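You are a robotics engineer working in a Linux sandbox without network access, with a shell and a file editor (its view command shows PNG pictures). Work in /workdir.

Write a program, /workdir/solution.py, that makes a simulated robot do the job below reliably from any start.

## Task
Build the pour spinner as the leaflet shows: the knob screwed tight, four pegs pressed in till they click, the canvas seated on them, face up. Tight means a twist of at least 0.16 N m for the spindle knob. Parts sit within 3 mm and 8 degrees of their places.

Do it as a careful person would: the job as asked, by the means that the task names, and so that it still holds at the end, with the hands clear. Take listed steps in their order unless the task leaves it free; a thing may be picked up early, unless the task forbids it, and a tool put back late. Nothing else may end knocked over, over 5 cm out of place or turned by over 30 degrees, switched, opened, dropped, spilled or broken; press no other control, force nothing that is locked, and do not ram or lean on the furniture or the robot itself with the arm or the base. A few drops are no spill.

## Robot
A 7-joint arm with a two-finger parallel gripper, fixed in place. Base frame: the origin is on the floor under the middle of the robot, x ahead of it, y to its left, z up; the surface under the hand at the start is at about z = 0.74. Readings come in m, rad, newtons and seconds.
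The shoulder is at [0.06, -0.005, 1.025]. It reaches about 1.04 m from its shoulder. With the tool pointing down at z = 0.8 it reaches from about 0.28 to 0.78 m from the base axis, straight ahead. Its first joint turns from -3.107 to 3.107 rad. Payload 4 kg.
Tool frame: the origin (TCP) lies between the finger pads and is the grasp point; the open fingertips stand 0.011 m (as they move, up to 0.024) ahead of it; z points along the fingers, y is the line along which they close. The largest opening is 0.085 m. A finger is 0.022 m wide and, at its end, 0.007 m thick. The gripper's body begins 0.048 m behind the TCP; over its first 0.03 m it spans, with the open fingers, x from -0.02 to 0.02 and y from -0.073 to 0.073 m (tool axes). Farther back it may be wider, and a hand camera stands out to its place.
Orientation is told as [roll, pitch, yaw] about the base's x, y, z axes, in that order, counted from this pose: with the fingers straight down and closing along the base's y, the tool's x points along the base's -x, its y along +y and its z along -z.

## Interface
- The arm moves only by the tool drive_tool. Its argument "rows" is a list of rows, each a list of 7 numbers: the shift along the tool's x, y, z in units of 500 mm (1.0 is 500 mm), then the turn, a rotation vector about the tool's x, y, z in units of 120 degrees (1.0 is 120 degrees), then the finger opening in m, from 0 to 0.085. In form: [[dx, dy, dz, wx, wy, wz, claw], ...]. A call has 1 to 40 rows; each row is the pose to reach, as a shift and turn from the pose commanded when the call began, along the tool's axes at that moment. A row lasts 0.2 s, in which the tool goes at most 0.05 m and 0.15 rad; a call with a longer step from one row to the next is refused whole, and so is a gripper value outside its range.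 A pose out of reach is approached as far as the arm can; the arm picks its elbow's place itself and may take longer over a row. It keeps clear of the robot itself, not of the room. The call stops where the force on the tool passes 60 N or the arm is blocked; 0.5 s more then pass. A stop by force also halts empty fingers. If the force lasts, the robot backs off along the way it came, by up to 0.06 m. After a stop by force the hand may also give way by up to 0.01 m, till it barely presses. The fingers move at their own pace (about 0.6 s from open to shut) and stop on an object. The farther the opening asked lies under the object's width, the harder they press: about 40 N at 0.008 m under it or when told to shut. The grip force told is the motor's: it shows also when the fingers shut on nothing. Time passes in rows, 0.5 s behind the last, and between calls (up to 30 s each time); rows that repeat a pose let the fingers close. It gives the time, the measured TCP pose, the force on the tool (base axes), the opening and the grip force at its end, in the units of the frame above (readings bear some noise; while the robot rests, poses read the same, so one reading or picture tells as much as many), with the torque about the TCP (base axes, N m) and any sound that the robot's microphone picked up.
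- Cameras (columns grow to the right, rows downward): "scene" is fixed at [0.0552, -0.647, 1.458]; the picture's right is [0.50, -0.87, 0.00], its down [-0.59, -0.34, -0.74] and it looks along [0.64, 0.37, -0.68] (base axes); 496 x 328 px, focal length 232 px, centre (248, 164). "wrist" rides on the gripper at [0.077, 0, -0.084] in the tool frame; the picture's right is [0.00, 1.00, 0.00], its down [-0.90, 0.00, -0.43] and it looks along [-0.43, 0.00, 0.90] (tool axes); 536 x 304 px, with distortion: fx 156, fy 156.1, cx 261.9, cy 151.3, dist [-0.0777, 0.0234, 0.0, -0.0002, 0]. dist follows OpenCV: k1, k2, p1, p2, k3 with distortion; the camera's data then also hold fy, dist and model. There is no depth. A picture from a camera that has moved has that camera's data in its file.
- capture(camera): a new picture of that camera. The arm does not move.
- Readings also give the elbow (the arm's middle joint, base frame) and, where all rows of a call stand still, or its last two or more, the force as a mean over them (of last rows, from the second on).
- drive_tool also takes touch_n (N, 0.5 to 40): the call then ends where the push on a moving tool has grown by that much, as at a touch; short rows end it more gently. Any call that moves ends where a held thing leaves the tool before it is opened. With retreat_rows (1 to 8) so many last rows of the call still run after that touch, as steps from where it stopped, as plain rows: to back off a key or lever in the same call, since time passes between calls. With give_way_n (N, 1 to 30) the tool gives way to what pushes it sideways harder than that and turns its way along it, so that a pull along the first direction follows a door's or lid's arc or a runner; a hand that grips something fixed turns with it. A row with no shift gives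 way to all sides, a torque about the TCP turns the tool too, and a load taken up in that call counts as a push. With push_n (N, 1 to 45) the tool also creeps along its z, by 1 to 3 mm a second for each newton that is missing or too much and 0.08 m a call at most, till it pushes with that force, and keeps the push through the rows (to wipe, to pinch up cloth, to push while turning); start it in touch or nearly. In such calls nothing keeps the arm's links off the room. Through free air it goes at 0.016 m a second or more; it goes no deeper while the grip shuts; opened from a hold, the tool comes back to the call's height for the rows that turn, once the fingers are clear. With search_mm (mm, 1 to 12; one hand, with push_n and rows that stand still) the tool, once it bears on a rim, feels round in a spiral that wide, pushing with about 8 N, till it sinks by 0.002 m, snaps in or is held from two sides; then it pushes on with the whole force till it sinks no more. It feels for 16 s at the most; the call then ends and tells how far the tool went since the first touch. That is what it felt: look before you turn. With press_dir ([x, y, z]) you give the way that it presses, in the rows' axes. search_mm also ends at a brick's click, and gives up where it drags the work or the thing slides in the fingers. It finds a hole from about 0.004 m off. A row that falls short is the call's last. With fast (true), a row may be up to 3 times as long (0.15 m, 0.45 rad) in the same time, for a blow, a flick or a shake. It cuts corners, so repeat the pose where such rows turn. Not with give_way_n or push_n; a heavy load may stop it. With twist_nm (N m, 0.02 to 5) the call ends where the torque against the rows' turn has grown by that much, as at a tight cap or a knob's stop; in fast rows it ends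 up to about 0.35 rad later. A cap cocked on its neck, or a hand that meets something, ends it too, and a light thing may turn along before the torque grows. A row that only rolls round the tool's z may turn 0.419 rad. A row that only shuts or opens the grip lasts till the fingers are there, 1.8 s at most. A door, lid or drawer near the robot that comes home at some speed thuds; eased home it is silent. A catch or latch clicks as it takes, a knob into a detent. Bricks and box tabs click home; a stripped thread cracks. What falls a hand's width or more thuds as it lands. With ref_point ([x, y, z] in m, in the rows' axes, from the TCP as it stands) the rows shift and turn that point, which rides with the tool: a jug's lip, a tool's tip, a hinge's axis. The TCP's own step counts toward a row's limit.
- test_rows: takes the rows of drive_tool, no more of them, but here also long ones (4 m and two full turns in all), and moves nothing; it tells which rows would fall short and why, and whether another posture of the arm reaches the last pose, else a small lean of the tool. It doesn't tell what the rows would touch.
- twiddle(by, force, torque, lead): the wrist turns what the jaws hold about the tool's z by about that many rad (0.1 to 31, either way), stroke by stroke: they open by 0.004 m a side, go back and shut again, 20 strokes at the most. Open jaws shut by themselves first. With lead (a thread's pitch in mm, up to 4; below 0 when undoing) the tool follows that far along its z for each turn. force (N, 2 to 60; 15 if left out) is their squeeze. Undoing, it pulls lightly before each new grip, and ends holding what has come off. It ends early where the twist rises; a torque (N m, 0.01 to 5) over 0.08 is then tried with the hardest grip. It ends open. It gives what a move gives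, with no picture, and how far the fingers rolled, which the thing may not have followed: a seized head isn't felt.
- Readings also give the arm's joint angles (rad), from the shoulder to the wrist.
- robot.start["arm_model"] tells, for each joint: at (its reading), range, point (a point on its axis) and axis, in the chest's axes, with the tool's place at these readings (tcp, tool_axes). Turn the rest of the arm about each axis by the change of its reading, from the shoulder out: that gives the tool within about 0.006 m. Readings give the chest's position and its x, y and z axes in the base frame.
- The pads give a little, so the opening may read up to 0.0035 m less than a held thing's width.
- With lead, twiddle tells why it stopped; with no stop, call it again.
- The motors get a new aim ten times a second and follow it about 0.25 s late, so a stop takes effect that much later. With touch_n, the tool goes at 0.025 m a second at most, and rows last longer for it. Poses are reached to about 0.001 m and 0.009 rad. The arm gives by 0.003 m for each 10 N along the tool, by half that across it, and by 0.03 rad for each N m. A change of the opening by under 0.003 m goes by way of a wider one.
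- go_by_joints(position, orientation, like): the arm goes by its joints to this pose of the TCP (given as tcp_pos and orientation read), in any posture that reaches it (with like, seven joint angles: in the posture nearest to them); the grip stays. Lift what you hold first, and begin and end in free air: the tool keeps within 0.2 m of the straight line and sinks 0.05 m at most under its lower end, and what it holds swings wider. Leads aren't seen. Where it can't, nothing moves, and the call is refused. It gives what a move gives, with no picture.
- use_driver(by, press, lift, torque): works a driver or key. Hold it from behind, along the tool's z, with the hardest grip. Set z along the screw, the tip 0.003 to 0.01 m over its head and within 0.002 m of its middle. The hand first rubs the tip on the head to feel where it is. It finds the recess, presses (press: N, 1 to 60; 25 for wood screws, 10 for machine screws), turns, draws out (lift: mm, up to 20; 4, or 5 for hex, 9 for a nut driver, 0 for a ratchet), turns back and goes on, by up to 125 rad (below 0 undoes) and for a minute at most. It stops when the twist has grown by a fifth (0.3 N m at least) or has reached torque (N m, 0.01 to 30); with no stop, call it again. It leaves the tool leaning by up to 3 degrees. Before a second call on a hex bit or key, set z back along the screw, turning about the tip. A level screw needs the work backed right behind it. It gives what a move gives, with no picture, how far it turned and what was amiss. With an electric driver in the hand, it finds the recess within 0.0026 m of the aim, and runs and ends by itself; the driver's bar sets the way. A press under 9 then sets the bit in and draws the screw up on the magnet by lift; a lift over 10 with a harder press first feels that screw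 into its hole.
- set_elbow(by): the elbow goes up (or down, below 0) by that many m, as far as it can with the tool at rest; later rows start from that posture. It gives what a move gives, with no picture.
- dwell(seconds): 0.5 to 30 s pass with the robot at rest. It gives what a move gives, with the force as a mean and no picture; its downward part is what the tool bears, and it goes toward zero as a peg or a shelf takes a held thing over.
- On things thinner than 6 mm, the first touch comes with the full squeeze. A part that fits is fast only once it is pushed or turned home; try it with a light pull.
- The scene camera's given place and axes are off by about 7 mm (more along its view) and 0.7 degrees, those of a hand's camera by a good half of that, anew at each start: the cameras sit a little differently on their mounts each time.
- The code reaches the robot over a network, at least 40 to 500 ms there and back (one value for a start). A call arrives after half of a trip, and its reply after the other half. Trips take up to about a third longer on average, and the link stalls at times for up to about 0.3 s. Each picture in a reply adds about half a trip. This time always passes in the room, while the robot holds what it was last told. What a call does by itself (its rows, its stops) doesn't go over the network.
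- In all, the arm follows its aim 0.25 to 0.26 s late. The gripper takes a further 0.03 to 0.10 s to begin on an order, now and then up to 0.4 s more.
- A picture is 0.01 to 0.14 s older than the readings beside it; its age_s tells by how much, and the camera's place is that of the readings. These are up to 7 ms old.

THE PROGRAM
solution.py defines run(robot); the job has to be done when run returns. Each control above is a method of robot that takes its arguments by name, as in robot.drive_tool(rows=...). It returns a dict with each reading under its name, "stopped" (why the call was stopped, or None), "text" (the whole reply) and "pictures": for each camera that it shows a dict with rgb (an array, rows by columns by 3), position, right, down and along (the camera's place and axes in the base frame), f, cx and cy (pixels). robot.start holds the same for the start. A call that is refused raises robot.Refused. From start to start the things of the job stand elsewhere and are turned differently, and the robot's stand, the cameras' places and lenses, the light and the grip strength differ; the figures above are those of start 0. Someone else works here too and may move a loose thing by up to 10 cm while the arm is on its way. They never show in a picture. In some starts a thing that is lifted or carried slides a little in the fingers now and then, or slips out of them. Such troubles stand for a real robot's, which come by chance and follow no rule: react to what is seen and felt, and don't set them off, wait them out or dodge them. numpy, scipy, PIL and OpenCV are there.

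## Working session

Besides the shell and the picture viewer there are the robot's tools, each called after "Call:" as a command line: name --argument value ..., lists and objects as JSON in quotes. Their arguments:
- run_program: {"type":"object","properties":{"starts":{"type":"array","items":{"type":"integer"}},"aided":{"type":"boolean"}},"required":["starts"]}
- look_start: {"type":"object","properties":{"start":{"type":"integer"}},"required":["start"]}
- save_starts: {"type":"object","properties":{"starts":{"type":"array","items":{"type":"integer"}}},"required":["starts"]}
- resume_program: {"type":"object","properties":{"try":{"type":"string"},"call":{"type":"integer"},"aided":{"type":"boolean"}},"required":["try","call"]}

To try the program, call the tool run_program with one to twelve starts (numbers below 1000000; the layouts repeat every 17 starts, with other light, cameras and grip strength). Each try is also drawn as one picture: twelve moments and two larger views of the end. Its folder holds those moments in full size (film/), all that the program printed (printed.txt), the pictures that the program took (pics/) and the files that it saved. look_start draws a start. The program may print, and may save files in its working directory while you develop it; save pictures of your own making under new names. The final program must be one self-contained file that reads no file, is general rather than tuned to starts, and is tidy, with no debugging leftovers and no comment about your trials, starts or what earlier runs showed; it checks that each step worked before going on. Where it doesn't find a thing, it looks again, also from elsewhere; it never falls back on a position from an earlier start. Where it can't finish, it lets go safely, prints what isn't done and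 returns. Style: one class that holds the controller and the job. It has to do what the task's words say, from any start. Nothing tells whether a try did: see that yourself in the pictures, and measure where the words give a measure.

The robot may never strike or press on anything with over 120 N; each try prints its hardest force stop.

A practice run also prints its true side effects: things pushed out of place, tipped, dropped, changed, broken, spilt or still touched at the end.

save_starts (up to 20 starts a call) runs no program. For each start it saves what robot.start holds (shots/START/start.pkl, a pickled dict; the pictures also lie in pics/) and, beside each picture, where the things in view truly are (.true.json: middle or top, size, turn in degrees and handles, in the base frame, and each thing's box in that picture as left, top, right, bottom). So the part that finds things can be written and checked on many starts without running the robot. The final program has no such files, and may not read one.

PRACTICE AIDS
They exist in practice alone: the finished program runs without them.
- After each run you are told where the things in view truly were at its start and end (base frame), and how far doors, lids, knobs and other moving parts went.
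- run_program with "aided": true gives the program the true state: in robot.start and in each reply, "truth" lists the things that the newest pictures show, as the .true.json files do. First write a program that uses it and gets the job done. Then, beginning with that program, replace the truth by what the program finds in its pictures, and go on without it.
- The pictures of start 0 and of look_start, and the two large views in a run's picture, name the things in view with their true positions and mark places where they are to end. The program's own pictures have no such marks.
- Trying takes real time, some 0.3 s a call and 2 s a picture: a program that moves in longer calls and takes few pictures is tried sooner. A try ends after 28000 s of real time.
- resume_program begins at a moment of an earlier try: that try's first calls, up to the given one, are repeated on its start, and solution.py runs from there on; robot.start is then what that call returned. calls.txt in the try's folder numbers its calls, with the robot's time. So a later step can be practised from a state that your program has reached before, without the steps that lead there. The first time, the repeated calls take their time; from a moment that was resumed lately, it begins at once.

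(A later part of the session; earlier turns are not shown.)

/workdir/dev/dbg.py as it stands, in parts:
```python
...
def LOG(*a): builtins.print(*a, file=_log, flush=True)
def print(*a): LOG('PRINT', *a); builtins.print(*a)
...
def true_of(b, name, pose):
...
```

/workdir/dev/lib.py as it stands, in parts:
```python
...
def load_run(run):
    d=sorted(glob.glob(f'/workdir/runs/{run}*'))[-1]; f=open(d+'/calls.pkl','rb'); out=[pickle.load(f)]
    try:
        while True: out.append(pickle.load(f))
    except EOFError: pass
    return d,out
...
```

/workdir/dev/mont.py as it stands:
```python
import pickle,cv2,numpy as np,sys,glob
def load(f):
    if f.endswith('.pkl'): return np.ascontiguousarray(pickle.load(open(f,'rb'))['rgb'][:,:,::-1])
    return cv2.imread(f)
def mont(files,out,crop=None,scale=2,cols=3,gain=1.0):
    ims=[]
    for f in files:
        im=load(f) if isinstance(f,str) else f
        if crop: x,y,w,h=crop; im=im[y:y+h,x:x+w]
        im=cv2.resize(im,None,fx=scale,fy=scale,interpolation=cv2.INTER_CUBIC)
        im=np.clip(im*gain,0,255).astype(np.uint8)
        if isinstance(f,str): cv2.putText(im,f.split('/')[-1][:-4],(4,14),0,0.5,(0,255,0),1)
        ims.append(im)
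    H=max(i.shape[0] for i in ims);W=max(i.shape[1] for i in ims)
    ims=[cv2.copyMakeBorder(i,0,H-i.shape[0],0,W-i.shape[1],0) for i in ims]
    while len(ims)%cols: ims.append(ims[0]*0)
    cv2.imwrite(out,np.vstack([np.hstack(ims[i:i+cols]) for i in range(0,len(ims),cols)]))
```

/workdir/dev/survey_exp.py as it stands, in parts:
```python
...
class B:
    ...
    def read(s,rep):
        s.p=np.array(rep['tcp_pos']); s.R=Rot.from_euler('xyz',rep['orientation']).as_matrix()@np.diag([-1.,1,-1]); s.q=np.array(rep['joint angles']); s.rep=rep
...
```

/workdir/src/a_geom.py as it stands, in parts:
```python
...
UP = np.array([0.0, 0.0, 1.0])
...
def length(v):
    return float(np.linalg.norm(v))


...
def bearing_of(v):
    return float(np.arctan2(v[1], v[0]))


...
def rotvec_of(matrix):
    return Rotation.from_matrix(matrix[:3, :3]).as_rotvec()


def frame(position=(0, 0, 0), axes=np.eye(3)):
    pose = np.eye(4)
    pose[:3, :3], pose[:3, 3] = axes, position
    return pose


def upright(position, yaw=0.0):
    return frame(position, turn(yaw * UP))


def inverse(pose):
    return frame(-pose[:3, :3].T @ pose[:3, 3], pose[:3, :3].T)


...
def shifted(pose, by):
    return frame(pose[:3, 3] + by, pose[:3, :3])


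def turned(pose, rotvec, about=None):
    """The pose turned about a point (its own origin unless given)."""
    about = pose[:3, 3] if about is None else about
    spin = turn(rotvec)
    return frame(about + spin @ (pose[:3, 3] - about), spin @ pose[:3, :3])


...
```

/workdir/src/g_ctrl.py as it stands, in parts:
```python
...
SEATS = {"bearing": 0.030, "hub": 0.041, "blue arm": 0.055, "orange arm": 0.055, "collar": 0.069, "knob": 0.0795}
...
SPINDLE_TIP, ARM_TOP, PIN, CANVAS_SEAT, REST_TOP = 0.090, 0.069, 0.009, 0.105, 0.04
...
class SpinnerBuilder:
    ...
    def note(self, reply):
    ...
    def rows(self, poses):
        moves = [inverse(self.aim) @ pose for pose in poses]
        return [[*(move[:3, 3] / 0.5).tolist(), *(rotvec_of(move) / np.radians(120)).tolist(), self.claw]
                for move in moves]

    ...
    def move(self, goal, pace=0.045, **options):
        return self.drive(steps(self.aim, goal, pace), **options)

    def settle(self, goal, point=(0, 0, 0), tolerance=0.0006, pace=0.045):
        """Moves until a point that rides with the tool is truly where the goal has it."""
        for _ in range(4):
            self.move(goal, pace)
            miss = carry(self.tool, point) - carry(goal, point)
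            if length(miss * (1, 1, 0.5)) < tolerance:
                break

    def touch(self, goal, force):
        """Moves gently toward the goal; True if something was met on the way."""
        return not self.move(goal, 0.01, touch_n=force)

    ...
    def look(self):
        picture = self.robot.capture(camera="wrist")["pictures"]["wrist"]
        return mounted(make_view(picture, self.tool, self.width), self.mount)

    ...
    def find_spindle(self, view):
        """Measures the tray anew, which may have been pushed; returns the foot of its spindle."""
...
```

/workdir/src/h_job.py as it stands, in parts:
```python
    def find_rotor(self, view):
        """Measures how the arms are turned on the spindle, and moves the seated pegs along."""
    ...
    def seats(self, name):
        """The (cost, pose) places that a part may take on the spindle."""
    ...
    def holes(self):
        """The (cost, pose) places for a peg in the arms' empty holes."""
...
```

```bash
cd /workdir && cat > /tmp/e1.py <<'EOF'
def feel(b, force, mm=3):
    down = b.aim[:3,:3].T @ -UP
    a0 = b.aim.copy()
    rep = b.note(b.robot.drive_tool(rows=b.rows([b.aim]*2), push_n=force, search_mm=mm, press_dir=down.tolist()))
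    LOG('TEXT', rep['text'][:420].replace('\n',' | '))
    LOG('  after search: part', ((b.tool@b.held.pose)[:3,3]-b.things['tray'].pose[:3,3])*1000, 'F', rep['ft_force'])
    b.aim = b.tool.copy()
    rep = b.note(b.robot.drive_tool(rows=b.rows([b.aim]*2)))
    LOG('  after still: part', ((b.tool@b.held.pose)[:3,3]-b.things['tray'].pose[:3,3])*1000, 'F', rep['ft_force'])
def go(b):
    name='orange arm'; held=b.held; rise=SPINDLE_TIP-SEATS[name]
    seat=min((p for _,p in b.seats(name)), key=lambda p: length(rotvec_of(inverse(p)@b.tool@held.pose)))
    for off,yaw in (((1.5,0),0),((0,1.6),0),((-3,0),0),((0,-3),0),((2.5,2.5),0),((0,0),0.06),((0,0),0.12)):
        LOG('=== off',off,yaw)
        tool=turned(shifted(seat,np.array([*off,0])/1000),yaw*UP)@inverse(held.pose)
        b.settle(shifted(tool,(rise+0.005)*UP),held.pose[:3,3])
        for k in range(3):
            b.touch(shifted(b.aim,(tool[2,3]-0.004-b.aim[2,3])*UP),5)
            if (b.tool@held.pose)[2,3]-seat[2,3]<0.003: break
            feel(b,6)
        b.move(shifted(b.aim,0.003*UP),0.01)
        b.move(shifted(b.aim,(tool[2,3]+rise+0.015-b.aim[2,3])*UP),0.02)
        v=b.look(); LOG(true_of(b,name,b.tool@held.pose)); b.find_spindle(v); b.find_rotor(v)
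        seat=min((p for _,p in b.seats(name)), key=lambda p: length(rotvec_of(inverse(p)@seat)))
EOF
dev/res 017_start128 22 /tmp/e1.py
```

```text
1588 solution.py
call 91
```

Call:
resume_program --try "017_start128" --call 91 --aided true

```text
start 128: the program ran to its end; ended at 377 s after 80 calls; force stops 0; side effects: spin arm high is still touched; picture: runs/018_start128/film.png
truly, at the start (base frame, m): ball bearing middle [0.394, -0.194, 0.745], turned -40.0 degrees; hub disc middle [0.571, 0.075, 0.747], turned -136.0 degrees; blue spinner arm middle [0.587, -0.095, 0.747], turned -3.0 degrees; orange spinner arm middle [0.385, 0.007, 0.747], turned 81.0 degrees; square canvas middle [0.598, -0.578, 0.788], turned -79.0 degrees; canvas peg middle [0.408, -0.544, 0.767], turned -18.0 degrees; canvas peg middle [0.448, -0.193, 0.767], turned 86.0 degrees; canvas peg middle [0.353, -0.39, 0.767], turned 64.0 degrees; canvas peg middle [0.729, -0.528, 0.767], turned -147.0 degrees; spindle knob middle [0.593, -0.003, 0.749], turned 165.0 degrees
truly, at the end (base frame, m): hub disc middle [0.621, -0.27, 0.788], turned -178.0 degrees; brass collar middle [0.704, -0.04, 0.745], turned 85.0 degrees; blue spinner arm middle [0.621, -0.27, 0.802], turned -88.0 degrees; orange spinner arm middle [0.621, -0.27, 0.855], turned 3.0 degrees; square canvas middle [0.598, -0.578, 0.788], turned -79.0 degrees; canvas peg middle [0.408, -0.544, 0.767], turned -18.0 degrees; canvas peg middle [0.448, -0.193, 0.767], turned 86.0 degrees; canvas peg middle [0.353, -0.39, 0.767], turned 64.0 degrees; canvas peg middle [0.729, -0.528, 0.767], turned -147.0 degrees; spindle knob middle [0.593, -0.003, 0.749], turned 165.0 degrees; spinner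 base middle [0.621, -0.27, 0.785], turned -90.0 degrees; peg rack middle [0.606, -0.46, 0.748], turned -90.0 degrees; pour spinner leaflet middle [0.892, -0.332, 0.873], turned -91.0 degrees; canvas rest middle [0.598, -0.578, 0.76], turned -79.0 degrees
```

```bash
cd /workdir && dev/L 128 all | cut -c1-100,101-520 | grep -v -e 'drive 1  ' -e look -e '  spindle' | cut -c1-330; grep TEXT runs/018_start128/log.txt | head -3
```

```text
=== off (1.5, 0) 0
    #2 drive 5 {'touch_n': 5} [0.5959, -0.2699, 0.8225] F [0.0, -0.3, -0.1] [-0.02, 0.0, 0.02] w 0.0219 t 180.5 stopped in row 5: the force on the tool changed by as much as was aske 
  touch True z 0.0548 
    #4 drive 3  [0.5955, -0.2698, 0.8726] F [0.1, 0.5, -0.6]  w 0.0219 t 183.1  
orange arm true [0.621, -0.27, 0.852] err [ 0.6  0.2 -0.1] tilt 0.2/0 yawerr -0.0
  rotor True sup 0.85/387 yaw 90.0 blue arm true [0.621, -0.27, 0.802] err [-0.8  0.5  0.1] tilt 0.6/0 yawerr -0.0 
=== off (0, 1.6) 0
    #7 drive 5 {'touch_n': 5} [0.5943, -0.2678, 0.8505] F [0.4, 0.0, -0.4] [0.01, -0.02, -0.08] w 0.0219 t 186.8 stopped in row 3: the force on the tool changed by as much as was aske 
  touch True z 0.0828 
    #8 drive 2 {'push_n': 6, 'search_mm': 3, 'press_dir': [0.13954302903575289, 0.0009902158366453544, 0.9902155131687869]} [0.5957, -0.2696, 0.8292] F [-0.6, 0.3, 0.3]  w 0.0219 t 191.2 stopped in ro
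TEXT time_s: 191.2 | tcp_pos: [0.5957, -0.2696, 0.8292] | orientation: [0.002, -0.134, 3.136] | ft_force: [-0.6, 0.3, 0.3] | mean force: [-0.29, -1.38, 1.9] | moment: [-0.01, 0.05, -0.07] | grip_width
  after search: part [ 1.5662  0.0011 61.5574] F [-0.6, 0.3, 0.3]
    #9 drive 2  [0.5957, -0.2696, 0.8292] F [-0.8, -0.3, 0.1]  w 0.0219 t 192.5  
  after still: part [ 1.5394  0.0537 61.5312] F [-0.8, -0.3, 0.1]
    #10 drive 2 {'touch_n': 5} [0.5959, -0.2695, 0.8282] F [-0.2, -0.4, -1.4] [-0.02, 0.02, 0.01] w 0.0219 t 193.8 stopped in row 2: the force on the tool changed by as much as was aske 
  touch True z 0.0605 
    #11 drive 2 {'push_n': 6, 'search_mm': 3, 'press_dir': [0.13359934254614414, -0.001982069530704695, 0.9910334439723081]} [0.5956, -0.2693, 0.8223] F [-0.8, 0.5, 1.4]  w 0.0219 t 204.4 stopped in r
TEXT time_s: 204.4 | tcp_pos: [0.5956, -0.2693, 0.8223] | orientation: [-0.005, -0.12, 3.084] | ft_force: [-0.8, 0.5, 1.4] | mean force: [-0.56, -0.56, 4.75] | moment: [-0.01, 0.01, 0.0] | grip_width:
  after search: part [ 1.8069 -0.9222 55.0281] F [-0.8, 0.5, 1.4]
    #12 drive 2  [0.5956, -0.2693, 0.8223] F [-0.3, -0.5, -0.2]  w 0.0219 t 205.7  
  after still: part [ 1.8041 -0.9689 55.0279] F [-0.3, -0.5, -0.2]
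    #13 drive 1 {'touch_n': 5} [0.5955, -0.2693, 0.8223] F [0.3, 0.4, 0.9] [-0.01, 0.04, 0.0] w 0.0219 t 207.3 stopped in row 1: the force on the tool changed by as much as was aske 
  touch True z 0.0550 
    #15 drive 3  [0.5959, -0.2693, 0.8717] F [-0.2, -0.3, -1.1]  w 0.0219 t 210.0  
orange arm true [0.622, -0.271, 0.852] err [ 0.4  0.3 -0.6] tilt 1.2/1 yawerr -0.3
  rotor True sup 0.86/389 yaw 87.6 blue arm true [0.621, -0.27, 0.802] err [-0.6  0.4  0. ] tilt 0.7/0 yawerr 0.6 
=== off (-3, 0) 0
    #21 drive 5 {'touch_n': 5} [0.5913, -0.2691, 0.85] F [0.4, 0.0, 0.1] [0.01, 0.01, -0.01] w 0.0219 t 217.0 stopped in row 3: the force on the tool changed by as much as was aske 
  touch True z 0.0823 
    #22 drive 2 {'push_n': 6, 'search_mm': 3, 'press_dir': [0.14004093448359106, -0.0009881649717918088, 0.9901452217725192]} [0.5948, -0.2681, 0.8282] F [0.9, -0.8, 1.2]  w 0.0219 t 224.0 stopped in 
TEXT time_s: 224.0 | tcp_pos: [0.5948, -0.2681, 0.8282] | orientation: [0.005, -0.109, 3.086] | ft_force: [0.9, -0.8, 1.2] | mean force: [0.18, -0.49, 3.35] | moment: [0.03, -0.01, 0.01] | grip_width:
  after search: part [ 1.0476  0.1429 61.2228] F [0.9, -0.8, 1.2]
    #23 drive 2  [0.5948, -0.2681, 0.8282] F [-0.8, 0.2, 0.4]  w 0.0219 t 225.2  
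  after still: part [ 1.0476  0.1429 61.2228] F [-0.8, 0.2, 0.4]
    #24 drive 1 {'touch_n': 5} [0.5949, -0.2682, 0.8282] F [0.0, -0.8, 1.4] [0.01, 0.0, 0.0] w 0.0219 t 226.6 stopped in row 1: the force on the tool changed by as much as was aske 
  touch True z 0.0612 
    #25 drive 2 {'push_n': 6, 'search_mm': 3, 'press_dir': [0.1087842900157316, -0.004970306186636636, 0.9940529534698763]} [0.5952, -0.269, 0.8215] F [1.0, 0.0, 1.1]  w 0.0219 t 231.0 stopped in row 
TEXT time_s: 231.0 | tcp_pos: [0.5952, -0.269, 0.8215] | orientation: [0.005, -0.109, 3.086] | ft_force: [1.0, 0.0, 1.1] | mean force: [-0.34, 0.47, 3.88] | moment: [0.0, 0.04, 0.0] | grip_width: 0.02
  after search: part [ 1.4476 -0.7571 54.5228] F [1.0, 0.0, 1.1]
    #26 drive 2  [0.5952, -0.269, 0.8215] F [-0.4, -1.3, 0.8]  w 0.0219 t 232.3  
  after still: part [ 1.4476 -0.7571 54.5228] F [-0.4, -1.3, 0.8]
    #27 drive 1 {'touch_n': 5} [0.5952, -0.269, 0.8213] F [-1.7, 1.1, 5.2] [0.0, 0.03, 0.02] w 0.0219 t 233.4  
  touch False z 0.0543 
    #29 drive 3  [0.5954, -0.269, 0.8733] F [0.5, 0.1, -0.3]  w 0.0219 t 236.0  
orange arm true [0.621, -0.271, 0.854] err [ 1.1  0.4 -0.7] tilt 1.8/4 yawerr -0.1
  rotor True sup 0.87/387 yaw 87.0 blue arm true [0.621, -0.27, 0.802] err [-0.4  0.4 -0.2] tilt 0.3/0 yawerr -0.0 
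=== off (0, -3) 0
    #35 drive 5 {'touch_n': 5} [0.5953, -0.2694, 0.8216] F [0.8, 2.1, 0.6] [0.01, -0.01, 0.07] w 0.0219 t 244.2 stopped in row 5: the force on the tool changed by as much as was aske 
  touch True z 0.0538 
    #37 drive 3  [0.5948, -0.2721, 0.8728] F [-0.1, 0.6, -0.6]  w 0.0219 t 246.9  
orange arm true [0.62, -0.273, 0.853] err [ 0.9 -0.3 -1. ] tilt 0.1/2 yawerr 0.3
  rotor True sup 0.90/387 yaw 87.7 blue arm true [0.621, -0.27, 0.802] err [-0.3  0.2  0. ] tilt 0.5/0 yawerr -0.3 
=== off (2.5, 2.5) 0
    #42 drive 5 {'touch_n': 5} [0.5969, -0.2667, 0.8497] F [0.2, 0.1, 1.5] [-0.01, -0.03, 0.0] w 0.0219 t 252.8 stopped in row 3: the force on the tool changed by as much as was aske 
  touch True z 0.0821 
    #43 drive 2 {'push_n': 6, 'search_mm': 3, 'press_dir': [0.13756532148103925, 0.0024790599728771916, 0.9904895943862657]} [0.5966, -0.2676, 0.8383] F [-0.9, -0.9, -0.1]  w 0.0219 t 256.7 stopped in
TEXT time_s: 256.7 | tcp_pos: [0.5966, -0.2676, 0.8383] | orientation: [0.005, -0.138, 3.091] | ft_force: [-0.9, -0.9, -0.1] | mean force: [-1.52, -0.18, 3.16] | moment: [0.01, 0.0, 0.0] | grip_width:
  after search: part [ 1.8318  0.9547 70.5528] F [-0.9, -0.9, -0.1]
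    #44 drive 2  [0.5966, -0.2676, 0.8383] F [0.3, 0.5, 0.0]  w 0.0219 t 258.0  
  after still: part [ 1.8318  0.9547 70.5528] F [0.3, 0.5, 0.0]
    #45 drive 2 {'touch_n': 5} [0.5963, -0.2679, 0.8378] F [-0.6, -1.2, -0.1] [0.0, 0.0, 0.0] w 0.0219 t 259.4 stopped in row 2: the force on the tool changed by as much as was aske 
  touch True z 0.0701 
    #46 drive 2 {'push_n': 6, 'search_mm': 3, 'press_dir': [0.1375624048859627, -0.004952444873875517, 0.9904807206865569]} [0.5959, -0.2684, 0.8281] F [0.2, -0.4, -0.1]  w 0.0219 t 263.4 stopped in r
TEXT time_s: 263.4 | tcp_pos: [0.5959, -0.2684, 0.8281] | orientation: [0.005, -0.133, 3.091] | ft_force: [0.2, -0.4, -0.1] | mean force: [-1.73, 0.19, 3.65] | moment: [0.02, 0.02, -0.03] | grip_width
  after search: part [ 1.2676  0.1478 60.484 ] F [0.2, -0.4, -0.1]
    #47 drive 2  [0.5959, -0.2684, 0.8281] F [0.2, -0.3, 0.3]  w 0.0219 t 264.7  
  after still: part [ 1.2687  0.1712 60.4839] F [0.2, -0.3, 0.3]
    #48 drive 1 {'touch_n': 5} [0.5957, -0.2683, 0.8276] F [-0.8, -0.1, -0.6] [-0.02, 0.01, 0.02] w 0.0219 t 266.1 stopped in row 1: the force on the tool changed by as much as was aske 
  touch True z 0.0600 
    #49 drive 2 {'push_n': 6, 'search_mm': 3, 'press_dir': [0.13260824048560846, -0.004955821999906975, 0.9911561402642957]} [0.596, -0.2682, 0.8217] F [-0.2, 0.4, 0.2]  w 0.0219 t 273.1 stopped in ro
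TEXT time_s: 273.1 | tcp_pos: [0.596, -0.2682, 0.8217] | orientation: [0.002, -0.131, 3.07] | ft_force: [-0.2, 0.4, 0.2] | mean force: [-1.03, 0.1, 4.77] | moment: [0.01, 0.03, -0.03] | grip_width: 0.
  after search: part [ 1.3904 -0.1371 54.1364] F [-0.2, 0.4, 0.2]
    #50 drive 2  [0.596, -0.2682, 0.8216] F [-0.7, 0.3, 1.1]  w 0.0219 t 274.4  
  after still: part [ 1.3904 -0.1371 54.0364] F [-0.7, 0.3, 1.1]
    #52 drive 3  [0.596, -0.2684, 0.8733] F [-0.9, 0.4, -1.1]  w 0.0219 t 277.1  
orange arm true [0.621, -0.271, 0.855] err [ 1.2  0.7 -2.3] tilt 0.5/3 yawerr 0.0
  rotor True sup 0.85/391 yaw 86.1 blue arm true [0.621, -0.27, 0.802] err [-0.6  0.3 -0.3] tilt 0.2/0 yawerr 0.1 
=== off (0, 0) 0.06
    #55 drive 5 {'touch_n': 5} [0.5953, -0.2696, 0.8341] F [0.2, 0.3, -0.3] [-0.05, -0.02, -0.03] w 0.0219 t 281.4 stopped in row 5: the force on the tool changed by as much as was aske 
  touch True z 0.0662 
    #56 drive 2 {'push_n': 6, 'search_mm': 3, 'press_dir': [0.1415231864861525, 0.0009898396964379123, 0.9899344462661056]} [0.5958, -0.2703, 0.8283] F [-0.8, -0.2, 0.3]  w 0.0219 t 284.7 stopped in r
TEXT time_s: 284.7 | tcp_pos: [0.5958, -0.2703, 0.8283] | orientation: [0.0, -0.138, 3.133] | ft_force: [-0.8, -0.2, 0.3] | mean force: [-0.99, 0.31, 3.46] | moment: [-0.01, -0.04, 0.03] | grip_width:
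  after search: part [ 1.4028 -0.6834 60.5525] F [-0.8, -0.2, 0.3]
    #57 drive 2  [0.5959, -0.2702, 0.8283] F [1.1, -0.1, -0.4]  w 0.0219 t 286.0  
  after still: part [ 1.5024 -0.6301 60.5526] F [1.1, -0.1, -0.4]
    #58 drive 1 {'touch_n': 5} [0.5959, -0.2703, 0.8283] F [-0.2, -0.2, 0.4] [0.01, 0.02, 0.03] w 0.0219 t 287.4 stopped in row 1: the force on the tool changed by as much as was aske 
  touch True z 0.0606 
    #59 drive 2 {'push_n': 6, 'search_mm': 3, 'press_dir': [0.13756240488596272, 0.0, 0.990493101824536]} [0.5956, -0.2701, 0.828] F [0.1, -0.5, 0.4]  w 0.0219 t 293.1 stopped in row 2: it sank and be
TEXT time_s: 293.1 | tcp_pos: [0.5956, -0.2701, 0.828] | orientation: [0.004, -0.122, -3.14] | ft_force: [0.1, -0.5, 0.4] | mean force: [-0.69, 0.29, 5.02] | moment: [-0.03, -0.01, -0.01] | grip_width
  after search: part [ 1.6365 -0.3098 60.6747] F [0.1, -0.5, 0.4]
    #60 drive 2  [0.5956, -0.2701, 0.828] F [0.1, 0.6, 1.1]  w 0.0219 t 294.4  
  after still: part [ 1.6365 -0.3098 60.6747] F [0.1, 0.6, 1.1]
    #61 drive 1 {'touch_n': 5} [0.5956, -0.2701, 0.828] F [-0.5, 0.8, 1.3] [0.0, 0.02, 0.02] w 0.0219 t 295.8 stopped in row 1: the force on the tool changed by as much as was aske 
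  touch True z 0.0606 
    #62 drive 2 {'push_n': 6, 'search_mm': 3, 'press_dir': [0.12169758381254775, -0.003970258316553905, 0.9925592854550745]} [0.5957, -0.2687, 0.8215] F [0.2, -0.4, -0.1]  w 0.0219 t 313.3 stopped in 
TEXT time_s: 313.3 | tcp_pos: [0.5957, -0.2687, 0.8215] | orientation: [0.002, -0.134, 3.1] | ft_force: [0.2, -0.4, -0.1] | mean force: [-0.11, 0.05, 4.58] | moment: [-0.03, -0.01, -0.01] | grip_width
  after search: part [ 1.3879  0.0025 53.8574] F [0.2, -0.4, -0.1]
    #63 drive 2  [0.5957, -0.2687, 0.8215] F [0.2, 0.4, 0.8]  w 0.0219 t 314.6  
  after still: part [ 1.3879  0.0025 53.8574] F [0.2, 0.4, 0.8]
    #65 drive 3  [0.596, -0.268, 0.8743] F [0.0, -0.1, -0.7]  w 0.0219 t 317.3  
orange arm true [0.621, -0.27, 0.855] err [ 1.2  0.9 -1.3] tilt 0.4/3 yawerr 0.6
  rotor True sup 0.91/386 yaw 87.6 blue arm true [0.621, -0.27, 0.802] err [-0.7 -0.  -0.2] tilt 0.4/0 yawerr -0.4 
=== off (0, 0) 0.12
    #69 drive 5 {'touch_n': 5} [0.5954, -0.2726, 0.8351] F [0.0, 0.9, 1.4] [-0.01, 0.01, -0.04] w 0.0219 t 322.7 stopped in row 5: the force on the tool changed by as much as was aske 
  touch True z 0.0674 
    #70 drive 2 {'push_n': 6, 'search_mm': 3, 'press_dir': [0.14004140680208232, 0.00197933993504119, 0.9901436696734042]} [0.5948, -0.2718, 0.8347] F [7.0, 2.3, 0.2]  w 0.0219 t 340.2  {'the tool wen
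TEXT time_s: 340.2 | tcp_pos: [0.5948, -0.2718, 0.8347] | orientation: [0.005, -0.124, -3.091] | ft_force: [7.0, 2.3, 0.2] | mean force: [0.47, 0.26, 4.86] | moment: [0.04, -0.13, 0.05] | grip_width: 
  after search: part [ 0.8682 -0.4778 67.3217] F [7.0, 2.3, 0.2]
    #71 drive 2  [0.5948, -0.2718, 0.8348] F [6.1, 2.2, 0.2]  w 0.0219 t 341.5  
  after still: part [ 0.8682 -0.4778 67.4217] F [6.1, 2.2, 0.2]
    #72 drive 2 {'touch_n': 5} [0.5948, -0.272, 0.8348] F [0.3, 1.0, 0.6] [0.03, 0.04, 0.0] w 0.0219 t 342.9 stopped in row 2: the force on the tool changed by as much as was aske 
  touch True z 0.0675 
    #73 drive 2 {'push_n': 6, 'search_mm': 3, 'press_dir': [0.12368247354600313, -0.004961588555869768, 0.9923094418459116]} [0.5957, -0.2733, 0.8347] F [-0.5, 1.0, 0.6]  w 0.0219 t 354.5 stopped in r
TEXT time_s: 354.5 | tcp_pos: [0.5957, -0.2733, 0.8347] | orientation: [0.016, -0.124, -3.026] | ft_force: [-0.5, 1.0, 0.6] | mean force: [-0.55, 1.04, 4.94] | moment: [0.0, -0.02, 0.01] | grip_width:
  after search: part [ 1.6627 -0.514  67.3244] F [-0.5, 1.0, 0.6]
    #74 drive 2  [0.5958, -0.2733, 0.8347] F [1.0, 0.5, 0.9]  w 0.0219 t 355.8  
  after still: part [ 1.7627 -0.514  67.3244] F [1.0, 0.5, 0.9]
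    #75 drive 2 {'touch_n': 5} [0.5955, -0.2733, 0.8348] F [-0.7, 0.6, 0.9] [-0.04, 0.03, 0.03] w 0.0219 t 357.1 stopped in row 2: the force on the tool changed by as much as was aske 
  touch True z 0.0674 
    #76 drive 2 {'push_n': 6, 'search_mm': 3, 'press_dir': [0.12368247354600315, -0.015876472117114515, 0.9921948313565523]} [0.5947, -0.2707, 0.8273] F [-0.2, -0.2, 0.5]  w 0.0219 t 371.9 stopped in 
TEXT time_s: 371.9 | tcp_pos: [0.5947, -0.2707, 0.8273] | orientation: [0.026, -0.08, -3.094] | ft_force: [-0.2, -0.2, 0.5] | mean force: [0.23, -0.8, 4.61] | moment: [-0.01, 0.02, -0.02] | grip_width
  after search: part [ 1.951   0.1072 61.1226] F [-0.2, -0.2, 0.5]
    #77 drive 2  [0.5947, -0.2707, 0.8274] F [-0.4, 0.1, 1.1]  w 0.0219 t 373.2  
  after still: part [ 1.9277  0.0593 61.1962] F [-0.4, 0.1, 1.1]
    #79 drive 3  [0.5948, -0.2705, 0.8721] F [0.1, -0.9, -1.8]  w 0.0219 t 375.9  
orange arm true [0.621, -0.27, 0.855] err [ 1.1  0.3 -2.1] tilt 3.7/7 yawerr -0.1
  rotor True sup 0.89/387 yaw 91.9 blue arm true [0.621, -0.27, 0.802] err [-0.4  0.3  0.1] tilt 0.3/0 yawerr -0.1 
END ['bearing', 'hub', 'blue arm']
TEXT time_s: 191.2 | tcp_pos: [0.5957, -0.2696, 0.8292] | orientation: [0.002, -0.134, 3.136] | ft_force: [-0.6, 0.3, 0.3] | mean force: [-0.29, -1.38, 1.9] | moment: [-0.01, 0.05, -0.07] | grip_width: 0.0219 | gripper_force: 21.1 | joint angles: [-0.712, 1.087, -0.731, 0.986, 0.681, 1.407, 0.082] | elbow: [0.3337, -0.2481, 1.2249] | joints allow a turn about the tool's z of: [3.84, -3.142] | the tool went since the first touch: [0.001, -0.000
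TEXT time_s: 204.4 | tcp_pos: [0.5956, -0.2693, 0.8223] | orientation: [-0.005, -0.12, 3.084] | ft_force: [-0.8, 0.5, 1.4] | mean force: [-0.56, -0.56, 4.75] | moment: [-0.01, 0.01, 0.0] | grip_width: 0.0219 | gripper_force: 21.2 | joint angles: [-0.716, 1.08, -0.7, 1.009, 0.646, 1.365, 0.045] | elbow: [0.3356, -0.2486, 1.2271] | joints allow a turn about the tool's z of: [3.84, -3.142] | the tool went since the first touch: [-0.0001, 0.0005, 
TEXT time_s: 224.0 | tcp_pos: [0.5948, -0.2681, 0.8282] | orientation: [0.005, -0.109, 3.086] | ft_force: [0.9, -0.8, 1.2] | mean force: [0.18, -0.49, 3.35] | moment: [0.03, -0.01, 0.01] | grip_width: 0.0219 | gripper_force: 20.7 | joint angles: [-0.707, 1.052, -0.667, 1.031, 0.618, 1.342, 0.051] | elbow: [0.3308, -0.2394, 1.237] | joints allow a turn about the tool's z of: [3.84, -3.142] | the tool went since the first touch: [0.0036, 0.0008,
```

```bash
cd /workdir && cat > /tmp/st.py <<'EOF'
import sys
exec(open('/workdir/dev/lib.py').read())
d,calls=load_run(sys.argv[1])
for i,c in enumerate(calls[1:],1):
    if 'push_n' in c[1]: print(i,c[2]['stopped'],'|',c[2].get('the tool went since the first touch'),c[2].get('heard'), [k for k in c[2] if k.startswith('stopped ')])
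EOF
python /tmp/st.py 018_start128
```

```text
8 stopped in row 2: it sank and bears again, or is held from two sides; the commanded pose is now the measured one | [0.001, -0.0002, -0.0094] None ['stopped in row 2']
11 stopped in row 2: it sank and bears again, or is held from two sides; the commanded pose is now the measured one | [-0.0001, 0.0005, -0.0001] None ['stopped in row 2']
22 stopped in row 2: it sank and bears again, or is held from two sides; the commanded pose is now the measured one | [0.0036, 0.0008, -0.0211] None ['stopped in row 2']
25 stopped in row 2: it sank and bears again, or is held from two sides; the commanded pose is now the measured one | [-0.0002, -0.0007, -0.0064] None ['stopped in row 2']
43 stopped in row 2: it sank and bears again, or is held from two sides; the commanded pose is now the measured one | [-0.0007, -0.0012, -0.0114] None ['stopped in row 2']
46 stopped in row 2: it sank and bears again, or is held from two sides; the commanded pose is now the measured one | [-0.0005, -0.0006, -0.0094] None ['stopped in row 2']
49 stopped in row 2: it sank and bears again, or is held from two sides; the commanded pose is now the measured one | [0.0002, 0.0003, 0.0002] None ['stopped in row 2']
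56 stopped in row 2: it sank and bears again, or is held from two sides; the commanded pose is now the measured one | [-0.0001, -0.0005, -0.0057] None ['stopped in row 2']
59 stopped in row 2: it sank and bears again, or is held from two sides; the commanded pose is now the measured one | [-0.0004, 0.0001, -0.0002] None ['stopped in row 2']
62 stopped in row 2: it sank and bears again, or is held from two sides; the commanded pose is now the measured one | [0.0005, 0.0015, -0.0064] None ['stopped in row 2']
70 None | [-0.0003, 0.0008, -0.0003] None []
73 stopped in row 2: it sank and bears again, or is held from two sides; the commanded pose is now the measured one | [0.0009, -0.0012, 0.0] None ['stopped in row 2']
76 stopped in row 2: it sank and bears again, or is held from two sides; the commanded pose is now the measured one | [-0.001, 0.0027, -0.0074] None ['stopped in row 2']
```

```bash
cd /workdir && cat > /tmp/e2.py <<'EOF'
def feel(b, force, mm=3):
    down = b.aim[:3,:3].T @ -UP
    t0=b.reply['time_s']
    rep = b.note(b.robot.drive_tool(rows=b.rows([b.aim]*2), push_n=force, search_mm=mm, press_dir=down.tolist()))
    LOG('  after search: part', ((b.tool@b.held.pose)[:3,3]-b.things['tray'].pose[:3,3])*1000, 'F', rep['ft_force'], (rep['stopped'] or '')[17:90], rep.get('heard'), round(rep['time_s']-t0,1), 'rot', rotvec_of(b.tool@inverse(b.aim)))
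    b.aim = b.tool.copy()
def go(b):
    name='knob'; held=b.held; rise=SPINDLE_TIP-SEATS[name]
    seat=upright(b.things['tray'].pose[:3,3]+SEATS[name]*UP, bearing_of((b.tool@held.pose)[:3,0]))
    for off in ((0,0),(2,0),(0,2),(-2,0),(0,-2),(-2.5,2.5),(3,-2)):
        LOG('=== off',off)
        tool=shifted(seat,np.array([*off,0])/1000)@inverse(held.pose)
        b.settle(shifted(tool,(rise+0.005)*UP),held.pose[:3,3])
        b.touch(shifted(b.aim,(tool[2,3]-0.004-b.aim[2,3])*UP),5)
        feel(b,6)
        b.move(shifted(b.aim,0.003*UP),0.01)
        b.move(shifted(b.aim,(tool[2,3]+rise+0.015-b.aim[2,3])*UP),0.02)
        v=b.look(); LOG(true_of(b,name,b.tool@held.pose)); b.find_spindle(v)
EOF
dev/res 017_start128 28 /tmp/e2.py
```

```text
1582 solution.py
call 136
```

Call:
resume_program --try "017_start128" --call 136 --aided true

```text
start 128: the program ran to its end; ended at 360 s after 47 calls; force stops 0; side effects: spin knob is still touched; picture: runs/019_start128/film.png
truly, at the start (base frame, m): ball bearing middle [0.394, -0.194, 0.745], turned -40.0 degrees; hub disc middle [0.571, 0.075, 0.747], turned -136.0 degrees; blue spinner arm middle [0.587, -0.095, 0.747], turned -3.0 degrees; orange spinner arm middle [0.385, 0.007, 0.747], turned 81.0 degrees; square canvas middle [0.598, -0.578, 0.788], turned -79.0 degrees; canvas peg middle [0.408, -0.544, 0.767], turned -18.0 degrees; canvas peg middle [0.448, -0.193, 0.767], turned 86.0 degrees; canvas peg middle [0.353, -0.39, 0.767], turned 64.0 degrees; canvas peg middle [0.729, -0.528, 0.767], turned -147.0 degrees; spindle knob middle [0.593, -0.003, 0.749], turned 165.0 degrees
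truly, at the end (base frame, m): hub disc middle [0.618, -0.27, 0.788], turned -180.0 degrees; brass collar middle [0.619, -0.27, 0.814], turned 55.0 degrees; blue spinner arm middle [0.619, -0.27, 0.802], turned -89.0 degrees; orange spinner arm middle [0.619, -0.269, 0.802], turned 1.0 degrees; square canvas middle [0.598, -0.578, 0.788], turned -79.0 degrees; canvas peg middle [0.408, -0.544, 0.767], turned -18.0 degrees; canvas peg middle [0.448, -0.193, 0.767], turned 86.0 degrees; canvas peg middle [0.353, -0.39, 0.767], turned 64.0 degrees; spindle knob middle [0.618, -0.269, 0.857], turned 143.0 degrees; spinner base middle [0.618, -0.27, 0.785], turned -90.0 degrees; peg rack middle [0.606, -0.46, 0.748], turned -90.0 degrees; pour spinner leaflet middle [0.892, -0.332, 0.873], turned -91.0 degrees; canvas rest middle [0.598, -0.578, 0.76], turned -79.0 degrees
```

```bash
cd /workdir && dev/L 128 | cut -c1-220
```

```text
=== off (0, 0)
  touch True z 0.0854 
  after search: part [ 0.6755 -0.2819 85.3041] F [0.2, 0.6, -0.8]  it sank and bears again, or is held from two sides; the commanded pose i None 5.7 rot [-0.004  -0.0179 -0.0099]
knob true [0.622, -0.27, 0.855] err [-0.7  0.3 -2.1] tilt 1.0/0
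  spindle sup 0.72/754 [ 0.6204 -0.2696] tray true [0.621, -0.27, 0.785] err [-0.6  0.4  0. ] tilt 0.0/0 
=== off (2, 0)
  touch True z 0.0851 
  after search: part [ 0.5984 -0.6971 84.1004] F [-3.0, 1.4, 7.5]  None 17.6 rot [-0.0086 -0.0009  0.023 ]
knob true [0.621, -0.272, 0.853] err [ 1.7 -1.7  2.9] tilt 0.9/1
  spindle sup 0.72/759 [ 0.6176 -0.2693] tray true [0.618, -0.27, 0.785] err [-0.4  0.7  0. ] tilt 0.0/0 
=== off (0, 2)
  touch True z 0.0884 
  after search: part [ 0.6462 -0.4209 84.9011] F [0.0, -0.8, 1.6]  it sank and bears again, or is held from two sides; the commanded pose i None 7.6 rot [-0.0062 -0.0137 -0.0035]
knob true [0.618, -0.27, 0.856] err [-0.1  0.5 -1.7] tilt 0.8/0
  spindle sup 0.72/755 [ 0.6178 -0.2696] tray true [0.618, -0.27, 0.785] err [-0.2  0.4  0. ] tilt 0.0/0 
=== off (-2, 0)
  touch True z 0.0848 
  after search: part [ 0.4483 -0.1371 84.7032] F [0.6, 0.3, -0.1]  it sank and bears again, or is held from two sides; the commanded pose i None 5.9 rot [-0.0084 -0.0154 -0.015 ]
knob true [0.619, -0.27, 0.855] err [-0.7  0.1 -1.9] tilt 1.0/0
  spindle sup 0.71/754 [ 0.6179 -0.2691] tray true [0.618, -0.27, 0.785] err [-0.1  0.9  0. ] tilt 0.0/0 
=== off (0, -2)
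  touch True z 0.0881 
  after search: part [ 0.3058 -0.3001 84.6002] F [-0.4, -0.3, 0.3]  it sank and bears again, or is held from two sides; the commanded pose i None 9.6 rot [-0.0068 -0.0007 -0.004 ]
knob true [0.618, -0.27, 0.856] err [-0.1 -0.  -2.2] tilt 0.5/0
  spindle sup 0.69/759 [ 0.6178 -0.2694] tray true [0.618, -0.27, 0.785] err [-0.2  0.6  0. ] tilt 0.0/0 
=== off (-2.5, 2.5)
  touch True z 0.0878 
  after search: part [ 0.4587  0.099  84.3005] F [0.6, 0.2, -0.5]  it sank and bears again, or is held from two sides; the commanded pose i None 8.3 rot [-0.0036 -0.0101 -0.0105]
knob true [0.618, -0.269, 0.857] err [-0.3 -0.3 -2.1] tilt 0.7/0
  spindle sup 0.70/759 [ 0.6178 -0.2693] tray true [0.618, -0.27, 0.785] err [-0.2  0.7  0. ] tilt 0.0/0 
=== off (3, -2)
  touch True z 0.0879 
  after search: part [ 0.8334 -0.5112 84.1994] F [0.2, 0.1, 1.1]  it sank and bears again, or is held from two sides; the commanded pose i None 13.9 rot [-0.0039 -0.0047 -0.006 ]
knob true [0.618, -0.269, 0.857] err [ 0.3 -0.5 -3.1] tilt 0.4/0
  spindle sup 0.70/758 [ 0.6177 -0.2694] tray true [0.618, -0.27, 0.785] err [-0.3  0.6  0. ] tilt 0.0/0 
END ['bearing', 'hub', 'blue arm', 'orange arm', 'collar']
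```

```bash
cd /workdir && cat > /tmp/e3.py <<'EOF'
def feel(b, force, mm=3):
    down = b.aim[:3,:3].T @ -UP
    t0=b.reply['time_s']
    rep = b.note(b.robot.drive_tool(rows=b.rows([b.aim]*2), push_n=force, search_mm=mm, press_dir=down.tolist()))
    LOG('  after search: part', ((b.tool@b.held.pose)[:3,3]-b.hole)*1000, 'F', rep['ft_force'], (rep['stopped'] or '')[17:90], rep.get('heard'), round(rep['time_s']-t0,1), 'rot', rotvec_of(b.tool@inverse(b.aim)))
    b.aim = b.tool.copy()
def go(b):
    name=b.held.name; held=b.held
    seat=b.tool@held.pose; seat=upright(seat[:3,3],bearing_of(seat[:3,0]))
    for off in ((0,0),(1.5,0),(0,1.5),(-1.5,0),(0,-1.5),(2.5,0),(0,2.5),(-2.5,0),(0,-2.5),(2,2)):
        v=b.look(); LOG(true_of(b,name,b.tool@held.pose)); b.find_spindle(v); b.find_rotor(v)
        LOG('=== off',off)
        b.hole = min((place[:3, 3] for _, place in b.holes()), key=lambda spot: length(spot - seat[:3, 3]))
        seat = frame(b.hole, seat[:3, :3])
        tool=shifted(seat,np.array([*off,0])/1000)@inverse(held.pose)
        b.settle(shifted(tool,(PIN+0.003)*UP),held.pose[:3,3],0.0004)
        b.move(shifted(b.aim,-0.014*UP),0.002,touch_n=2)
        LOG('  touch', ((b.tool@b.held.pose)[:3,3]-b.hole)*1000)
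        feel(b,16)
        b.move(shifted(b.aim,0.004*UP),0.002)
        b.move(shifted(b.aim,(tool[2,3]+PIN+0.012-b.aim[2,3])*UP),0.004)
EOF
dev/res 017_start128 31 /tmp/e3.py
```

```text
1585 solution.py
call 156
```

Call:
resume_program --try "017_start128" --call 156 --aided true

```text
start 128: the program ran to its end; ended at 743 s after 83 calls; force stops 0; side effects: spin peg2 is still touched; picture: runs/020_start128/film.png
truly, at the start (base frame, m): ball bearing middle [0.394, -0.194, 0.745], turned -40.0 degrees; hub disc middle [0.571, 0.075, 0.747], turned -136.0 degrees; blue spinner arm middle [0.587, -0.095, 0.747], turned -3.0 degrees; orange spinner arm middle [0.385, 0.007, 0.747], turned 81.0 degrees; square canvas middle [0.598, -0.578, 0.788], turned -79.0 degrees; canvas peg middle [0.408, -0.544, 0.767], turned -18.0 degrees; canvas peg middle [0.448, -0.193, 0.767], turned 86.0 degrees; canvas peg middle [0.353, -0.39, 0.767], turned 64.0 degrees; canvas peg middle [0.729, -0.528, 0.767], turned -147.0 degrees; spindle knob middle [0.593, -0.003, 0.749], turned 165.0 degrees
truly, at the end (base frame, m): hub disc middle [0.621, -0.27, 0.788], turned -165.0 degrees; brass collar middle [0.621, -0.27, 0.814], turned 134.0 degrees; blue spinner arm middle [0.621, -0.27, 0.802], turned -13.0 degrees; orange spinner arm middle [0.621, -0.27, 0.802], turned 77.0 degrees; square canvas middle [0.598, -0.578, 0.788], turned -79.0 degrees; canvas peg middle [0.408, -0.544, 0.767], turned -18.0 degrees; canvas peg middle [0.599, -0.325, 0.857], turned 50.0 degrees; canvas peg middle [0.353, -0.39, 0.767], turned 64.0 degrees; spindle knob middle [0.621, -0.27, 0.828], turned 140.0 degrees; spinner base middle [0.621, -0.27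, 0.785], turned -90.0 degrees; peg rack middle [0.606, -0.46, 0.748], turned -90.0 degrees; canvas rest middle [0.598, -0.578, 0.76], turned -79.0 degrees; pour spinner leaflet middle [0.892, -0.332, 0.873], turned -91.0 degrees; pink squeeze bottle middle [0.916, -0.63, 0.819], turned -90.0 degrees
```

```bash
cd /workdir && dev/L 128 | cut -c1-220 | grep -v '  spindle'
```

```text
peg 1 true [0.55, -0.272, 0.846] err [-1.6 -0.7  1.9] tilt 1.1/6
  rotor True sup 0.83/955 yaw 90.1 blue arm true [0.621, -0.27, 0.802] err [-0.9  0.6  0.2] tilt 0.7/0 yawerr 0.1 
=== off (0, 0)
  touch [-0.3603  0.5764  7.5559]
  after search: part [ 0.3323 -6.4241 -1.5382] F [0.3, 0.1, 3.1]  it sank and bears again, or is held from two sides; the commanded pose i None 10.7 rot [ 0.     -0.0103 -0.003 ]
peg 1 true [0.549, -0.273, 0.848] err [-0.9 -3.   0.2] tilt 0.7/13
  rotor True sup 0.85/926 yaw 87.8 blue arm true [0.621, -0.27, 0.802] err [-1.1  0.6  0.1] tilt 0.3/0 yawerr -0.2 
=== off (1.5, 0)
  touch [ 1.4098 -0.0236  6.7882]
  after search: part [ 3.764  -0.695  -2.9105] F [0.5, -0.1, 7.7]  None 17.5 rot [ 0.0085 -0.0052 -0.0005]
peg 1 true [0.549, -0.26, 0.847] err [ 1.4 -7.1 -3.6] tilt 0.1/35
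  rotor True sup 0.78/927 yaw 82.3 blue arm true [0.621, -0.27, 0.802] err [-0.8  0.3 -0. ] tilt 2.4/0 yawerr 0.3 
=== off (0, 1.5)
  touch [ 0.4235  1.4745 -2.1402]
  after search: part [ -2.1314  -3.5841 -30.8202] F [-0.7, 0.4, 3.8]  it sank and bears again, or is held from two sides; the commanded pose i None 14.2 rot [-0.0144 -0.0149 -0.0006]
peg 1 true [0.542, -0.256, 0.854] err [ 3.5 -7.2 -3.7] tilt 1.2/44
  rotor True sup 0.80/1000 yaw 96.2 blue arm true [0.621, -0.27, 0.802] err [-0.4  0.3 -0.1] tilt 0.4/0 yawerr 0.2 
=== off (-1.5, 0)
  touch [-1.1944 -0.9537 -1.5835]
  after search: part [ -1.5383  -5.3268 -29.2588] F [3.1, -0.1, 6.2]  None 19.1 rot [-0.0086 -0.0195 -0.0125]
peg 1 true [0.539, -0.275, 0.848] err [ 4.1 -7.4 -3.5] tilt 0.7/44
  rotor True sup 0.83/1076 yaw 112.6 blue arm true [0.621, -0.27, 0.802] err [-0.4  0.7 -0.3] tilt 0.6/0 yawerr 0.6 
=== off (0, -1.5)
  touch [ 0.1607 -1.5421 -2.2177]
  after search: part [ -1.0778  -5.4897 -31.157 ] F [0.8, -1.1, 7.3]  None 18.9 rot [-0.0363 -0.0107 -0.0111]
peg 1 true [0.546, -0.293, 0.846] err [ 3.9 -6.9 -3.5] tilt 1.9/42
  rotor True sup 0.88/1068 yaw 131.0 blue arm true [0.621, -0.27, 0.802] err [-0.6  0.8 -0.2] tilt 0.5/0 yawerr 0.0 
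=== off (2.5, 0)
  touch [ 2.0598 -0.4299 -2.2265]
  after search: part [  2.6986  -0.6989 -28.0181] F [-1.3, -1.7, 8.8]  None 18.9 rot [-0.0041 -0.0132 -0.0077]
peg 1 true [0.565, -0.308, 0.846] err [ 3.3 -7.7 -4.2] tilt 0.2/44
  rotor True sup 0.86/1002 yaw 147.8 blue arm true [0.621, -0.27, 0.802] err [-0.7  1.1 -0.2] tilt 0.6/0 yawerr -0.2 
=== off (0, 2.5)
  touch [ 0.084   2.2216 -3.0239]
  after search: part [  4.1993   0.8457 -28.7145] F [1.2, 1.9, 8.3]  None 18.9 rot [ 0.0014 -0.0149  0.0258]
peg 1 true [0.579, -0.324, 0.847] err [ 3.3 -6.9 -3.6] tilt 0.1/43
  rotor True sup 0.86/907 yaw 163.8 blue arm true [0.621, -0.27, 0.802] err [-0.7  1.  -0.2] tilt 0.4/0 yawerr -0.2 
=== off (-2.5, 0)
  touch [-3.0479 -0.6735 -2.1383]
  after search: part [ -2.2062  -2.0666 -28.8371] F [2.2, 2.6, 6.7]  None 19.1 rot [ 0.0032 -0.0046  0.0155]
peg 1 true [0.591, -0.336, 0.847] err [ 3.8 -6.7 -3.7] tilt 0.2/43
  rotor True sup 0.84/837 yaw 175.8 blue arm true [0.621, -0.27, 0.802] err [-0.9  1.3 -0.2] tilt 0.6/0 yawerr -0.2 
=== off (0, -2.5)
  touch [ 0.1991 -2.43   -2.7026]
  after search: part [  2.1719   2.4981 -28.0701] F [-0.1, -1.0, 1.9]  it sank and bears again, or is held from two sides; the commanded pose i None 16.4 rot [0.04   0.0112 0.0377]
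peg 1 true [0.609, -0.332, 0.863] err [  8.5  -8.  -14.5] tilt 2.2/88
  rotor True sup 0.86/714 yaw 163.7 blue arm true [0.621, -0.27, 0.802] err [-0.5  1.3  0.1] tilt 0.6/0 yawerr -0.3 
=== off (2, 2)
  touch [ 2.002   1.7546 -2.5618]
  after search: part [  8.7666   3.9532 -27.4537] F [-0.4, 0.9, 7.4]  None 18.9 rot [-0.0063 -0.0091 -0.0233]
END ['bearing', 'hub', 'blue arm', 'orange arm', 'collar', 'knob']
```

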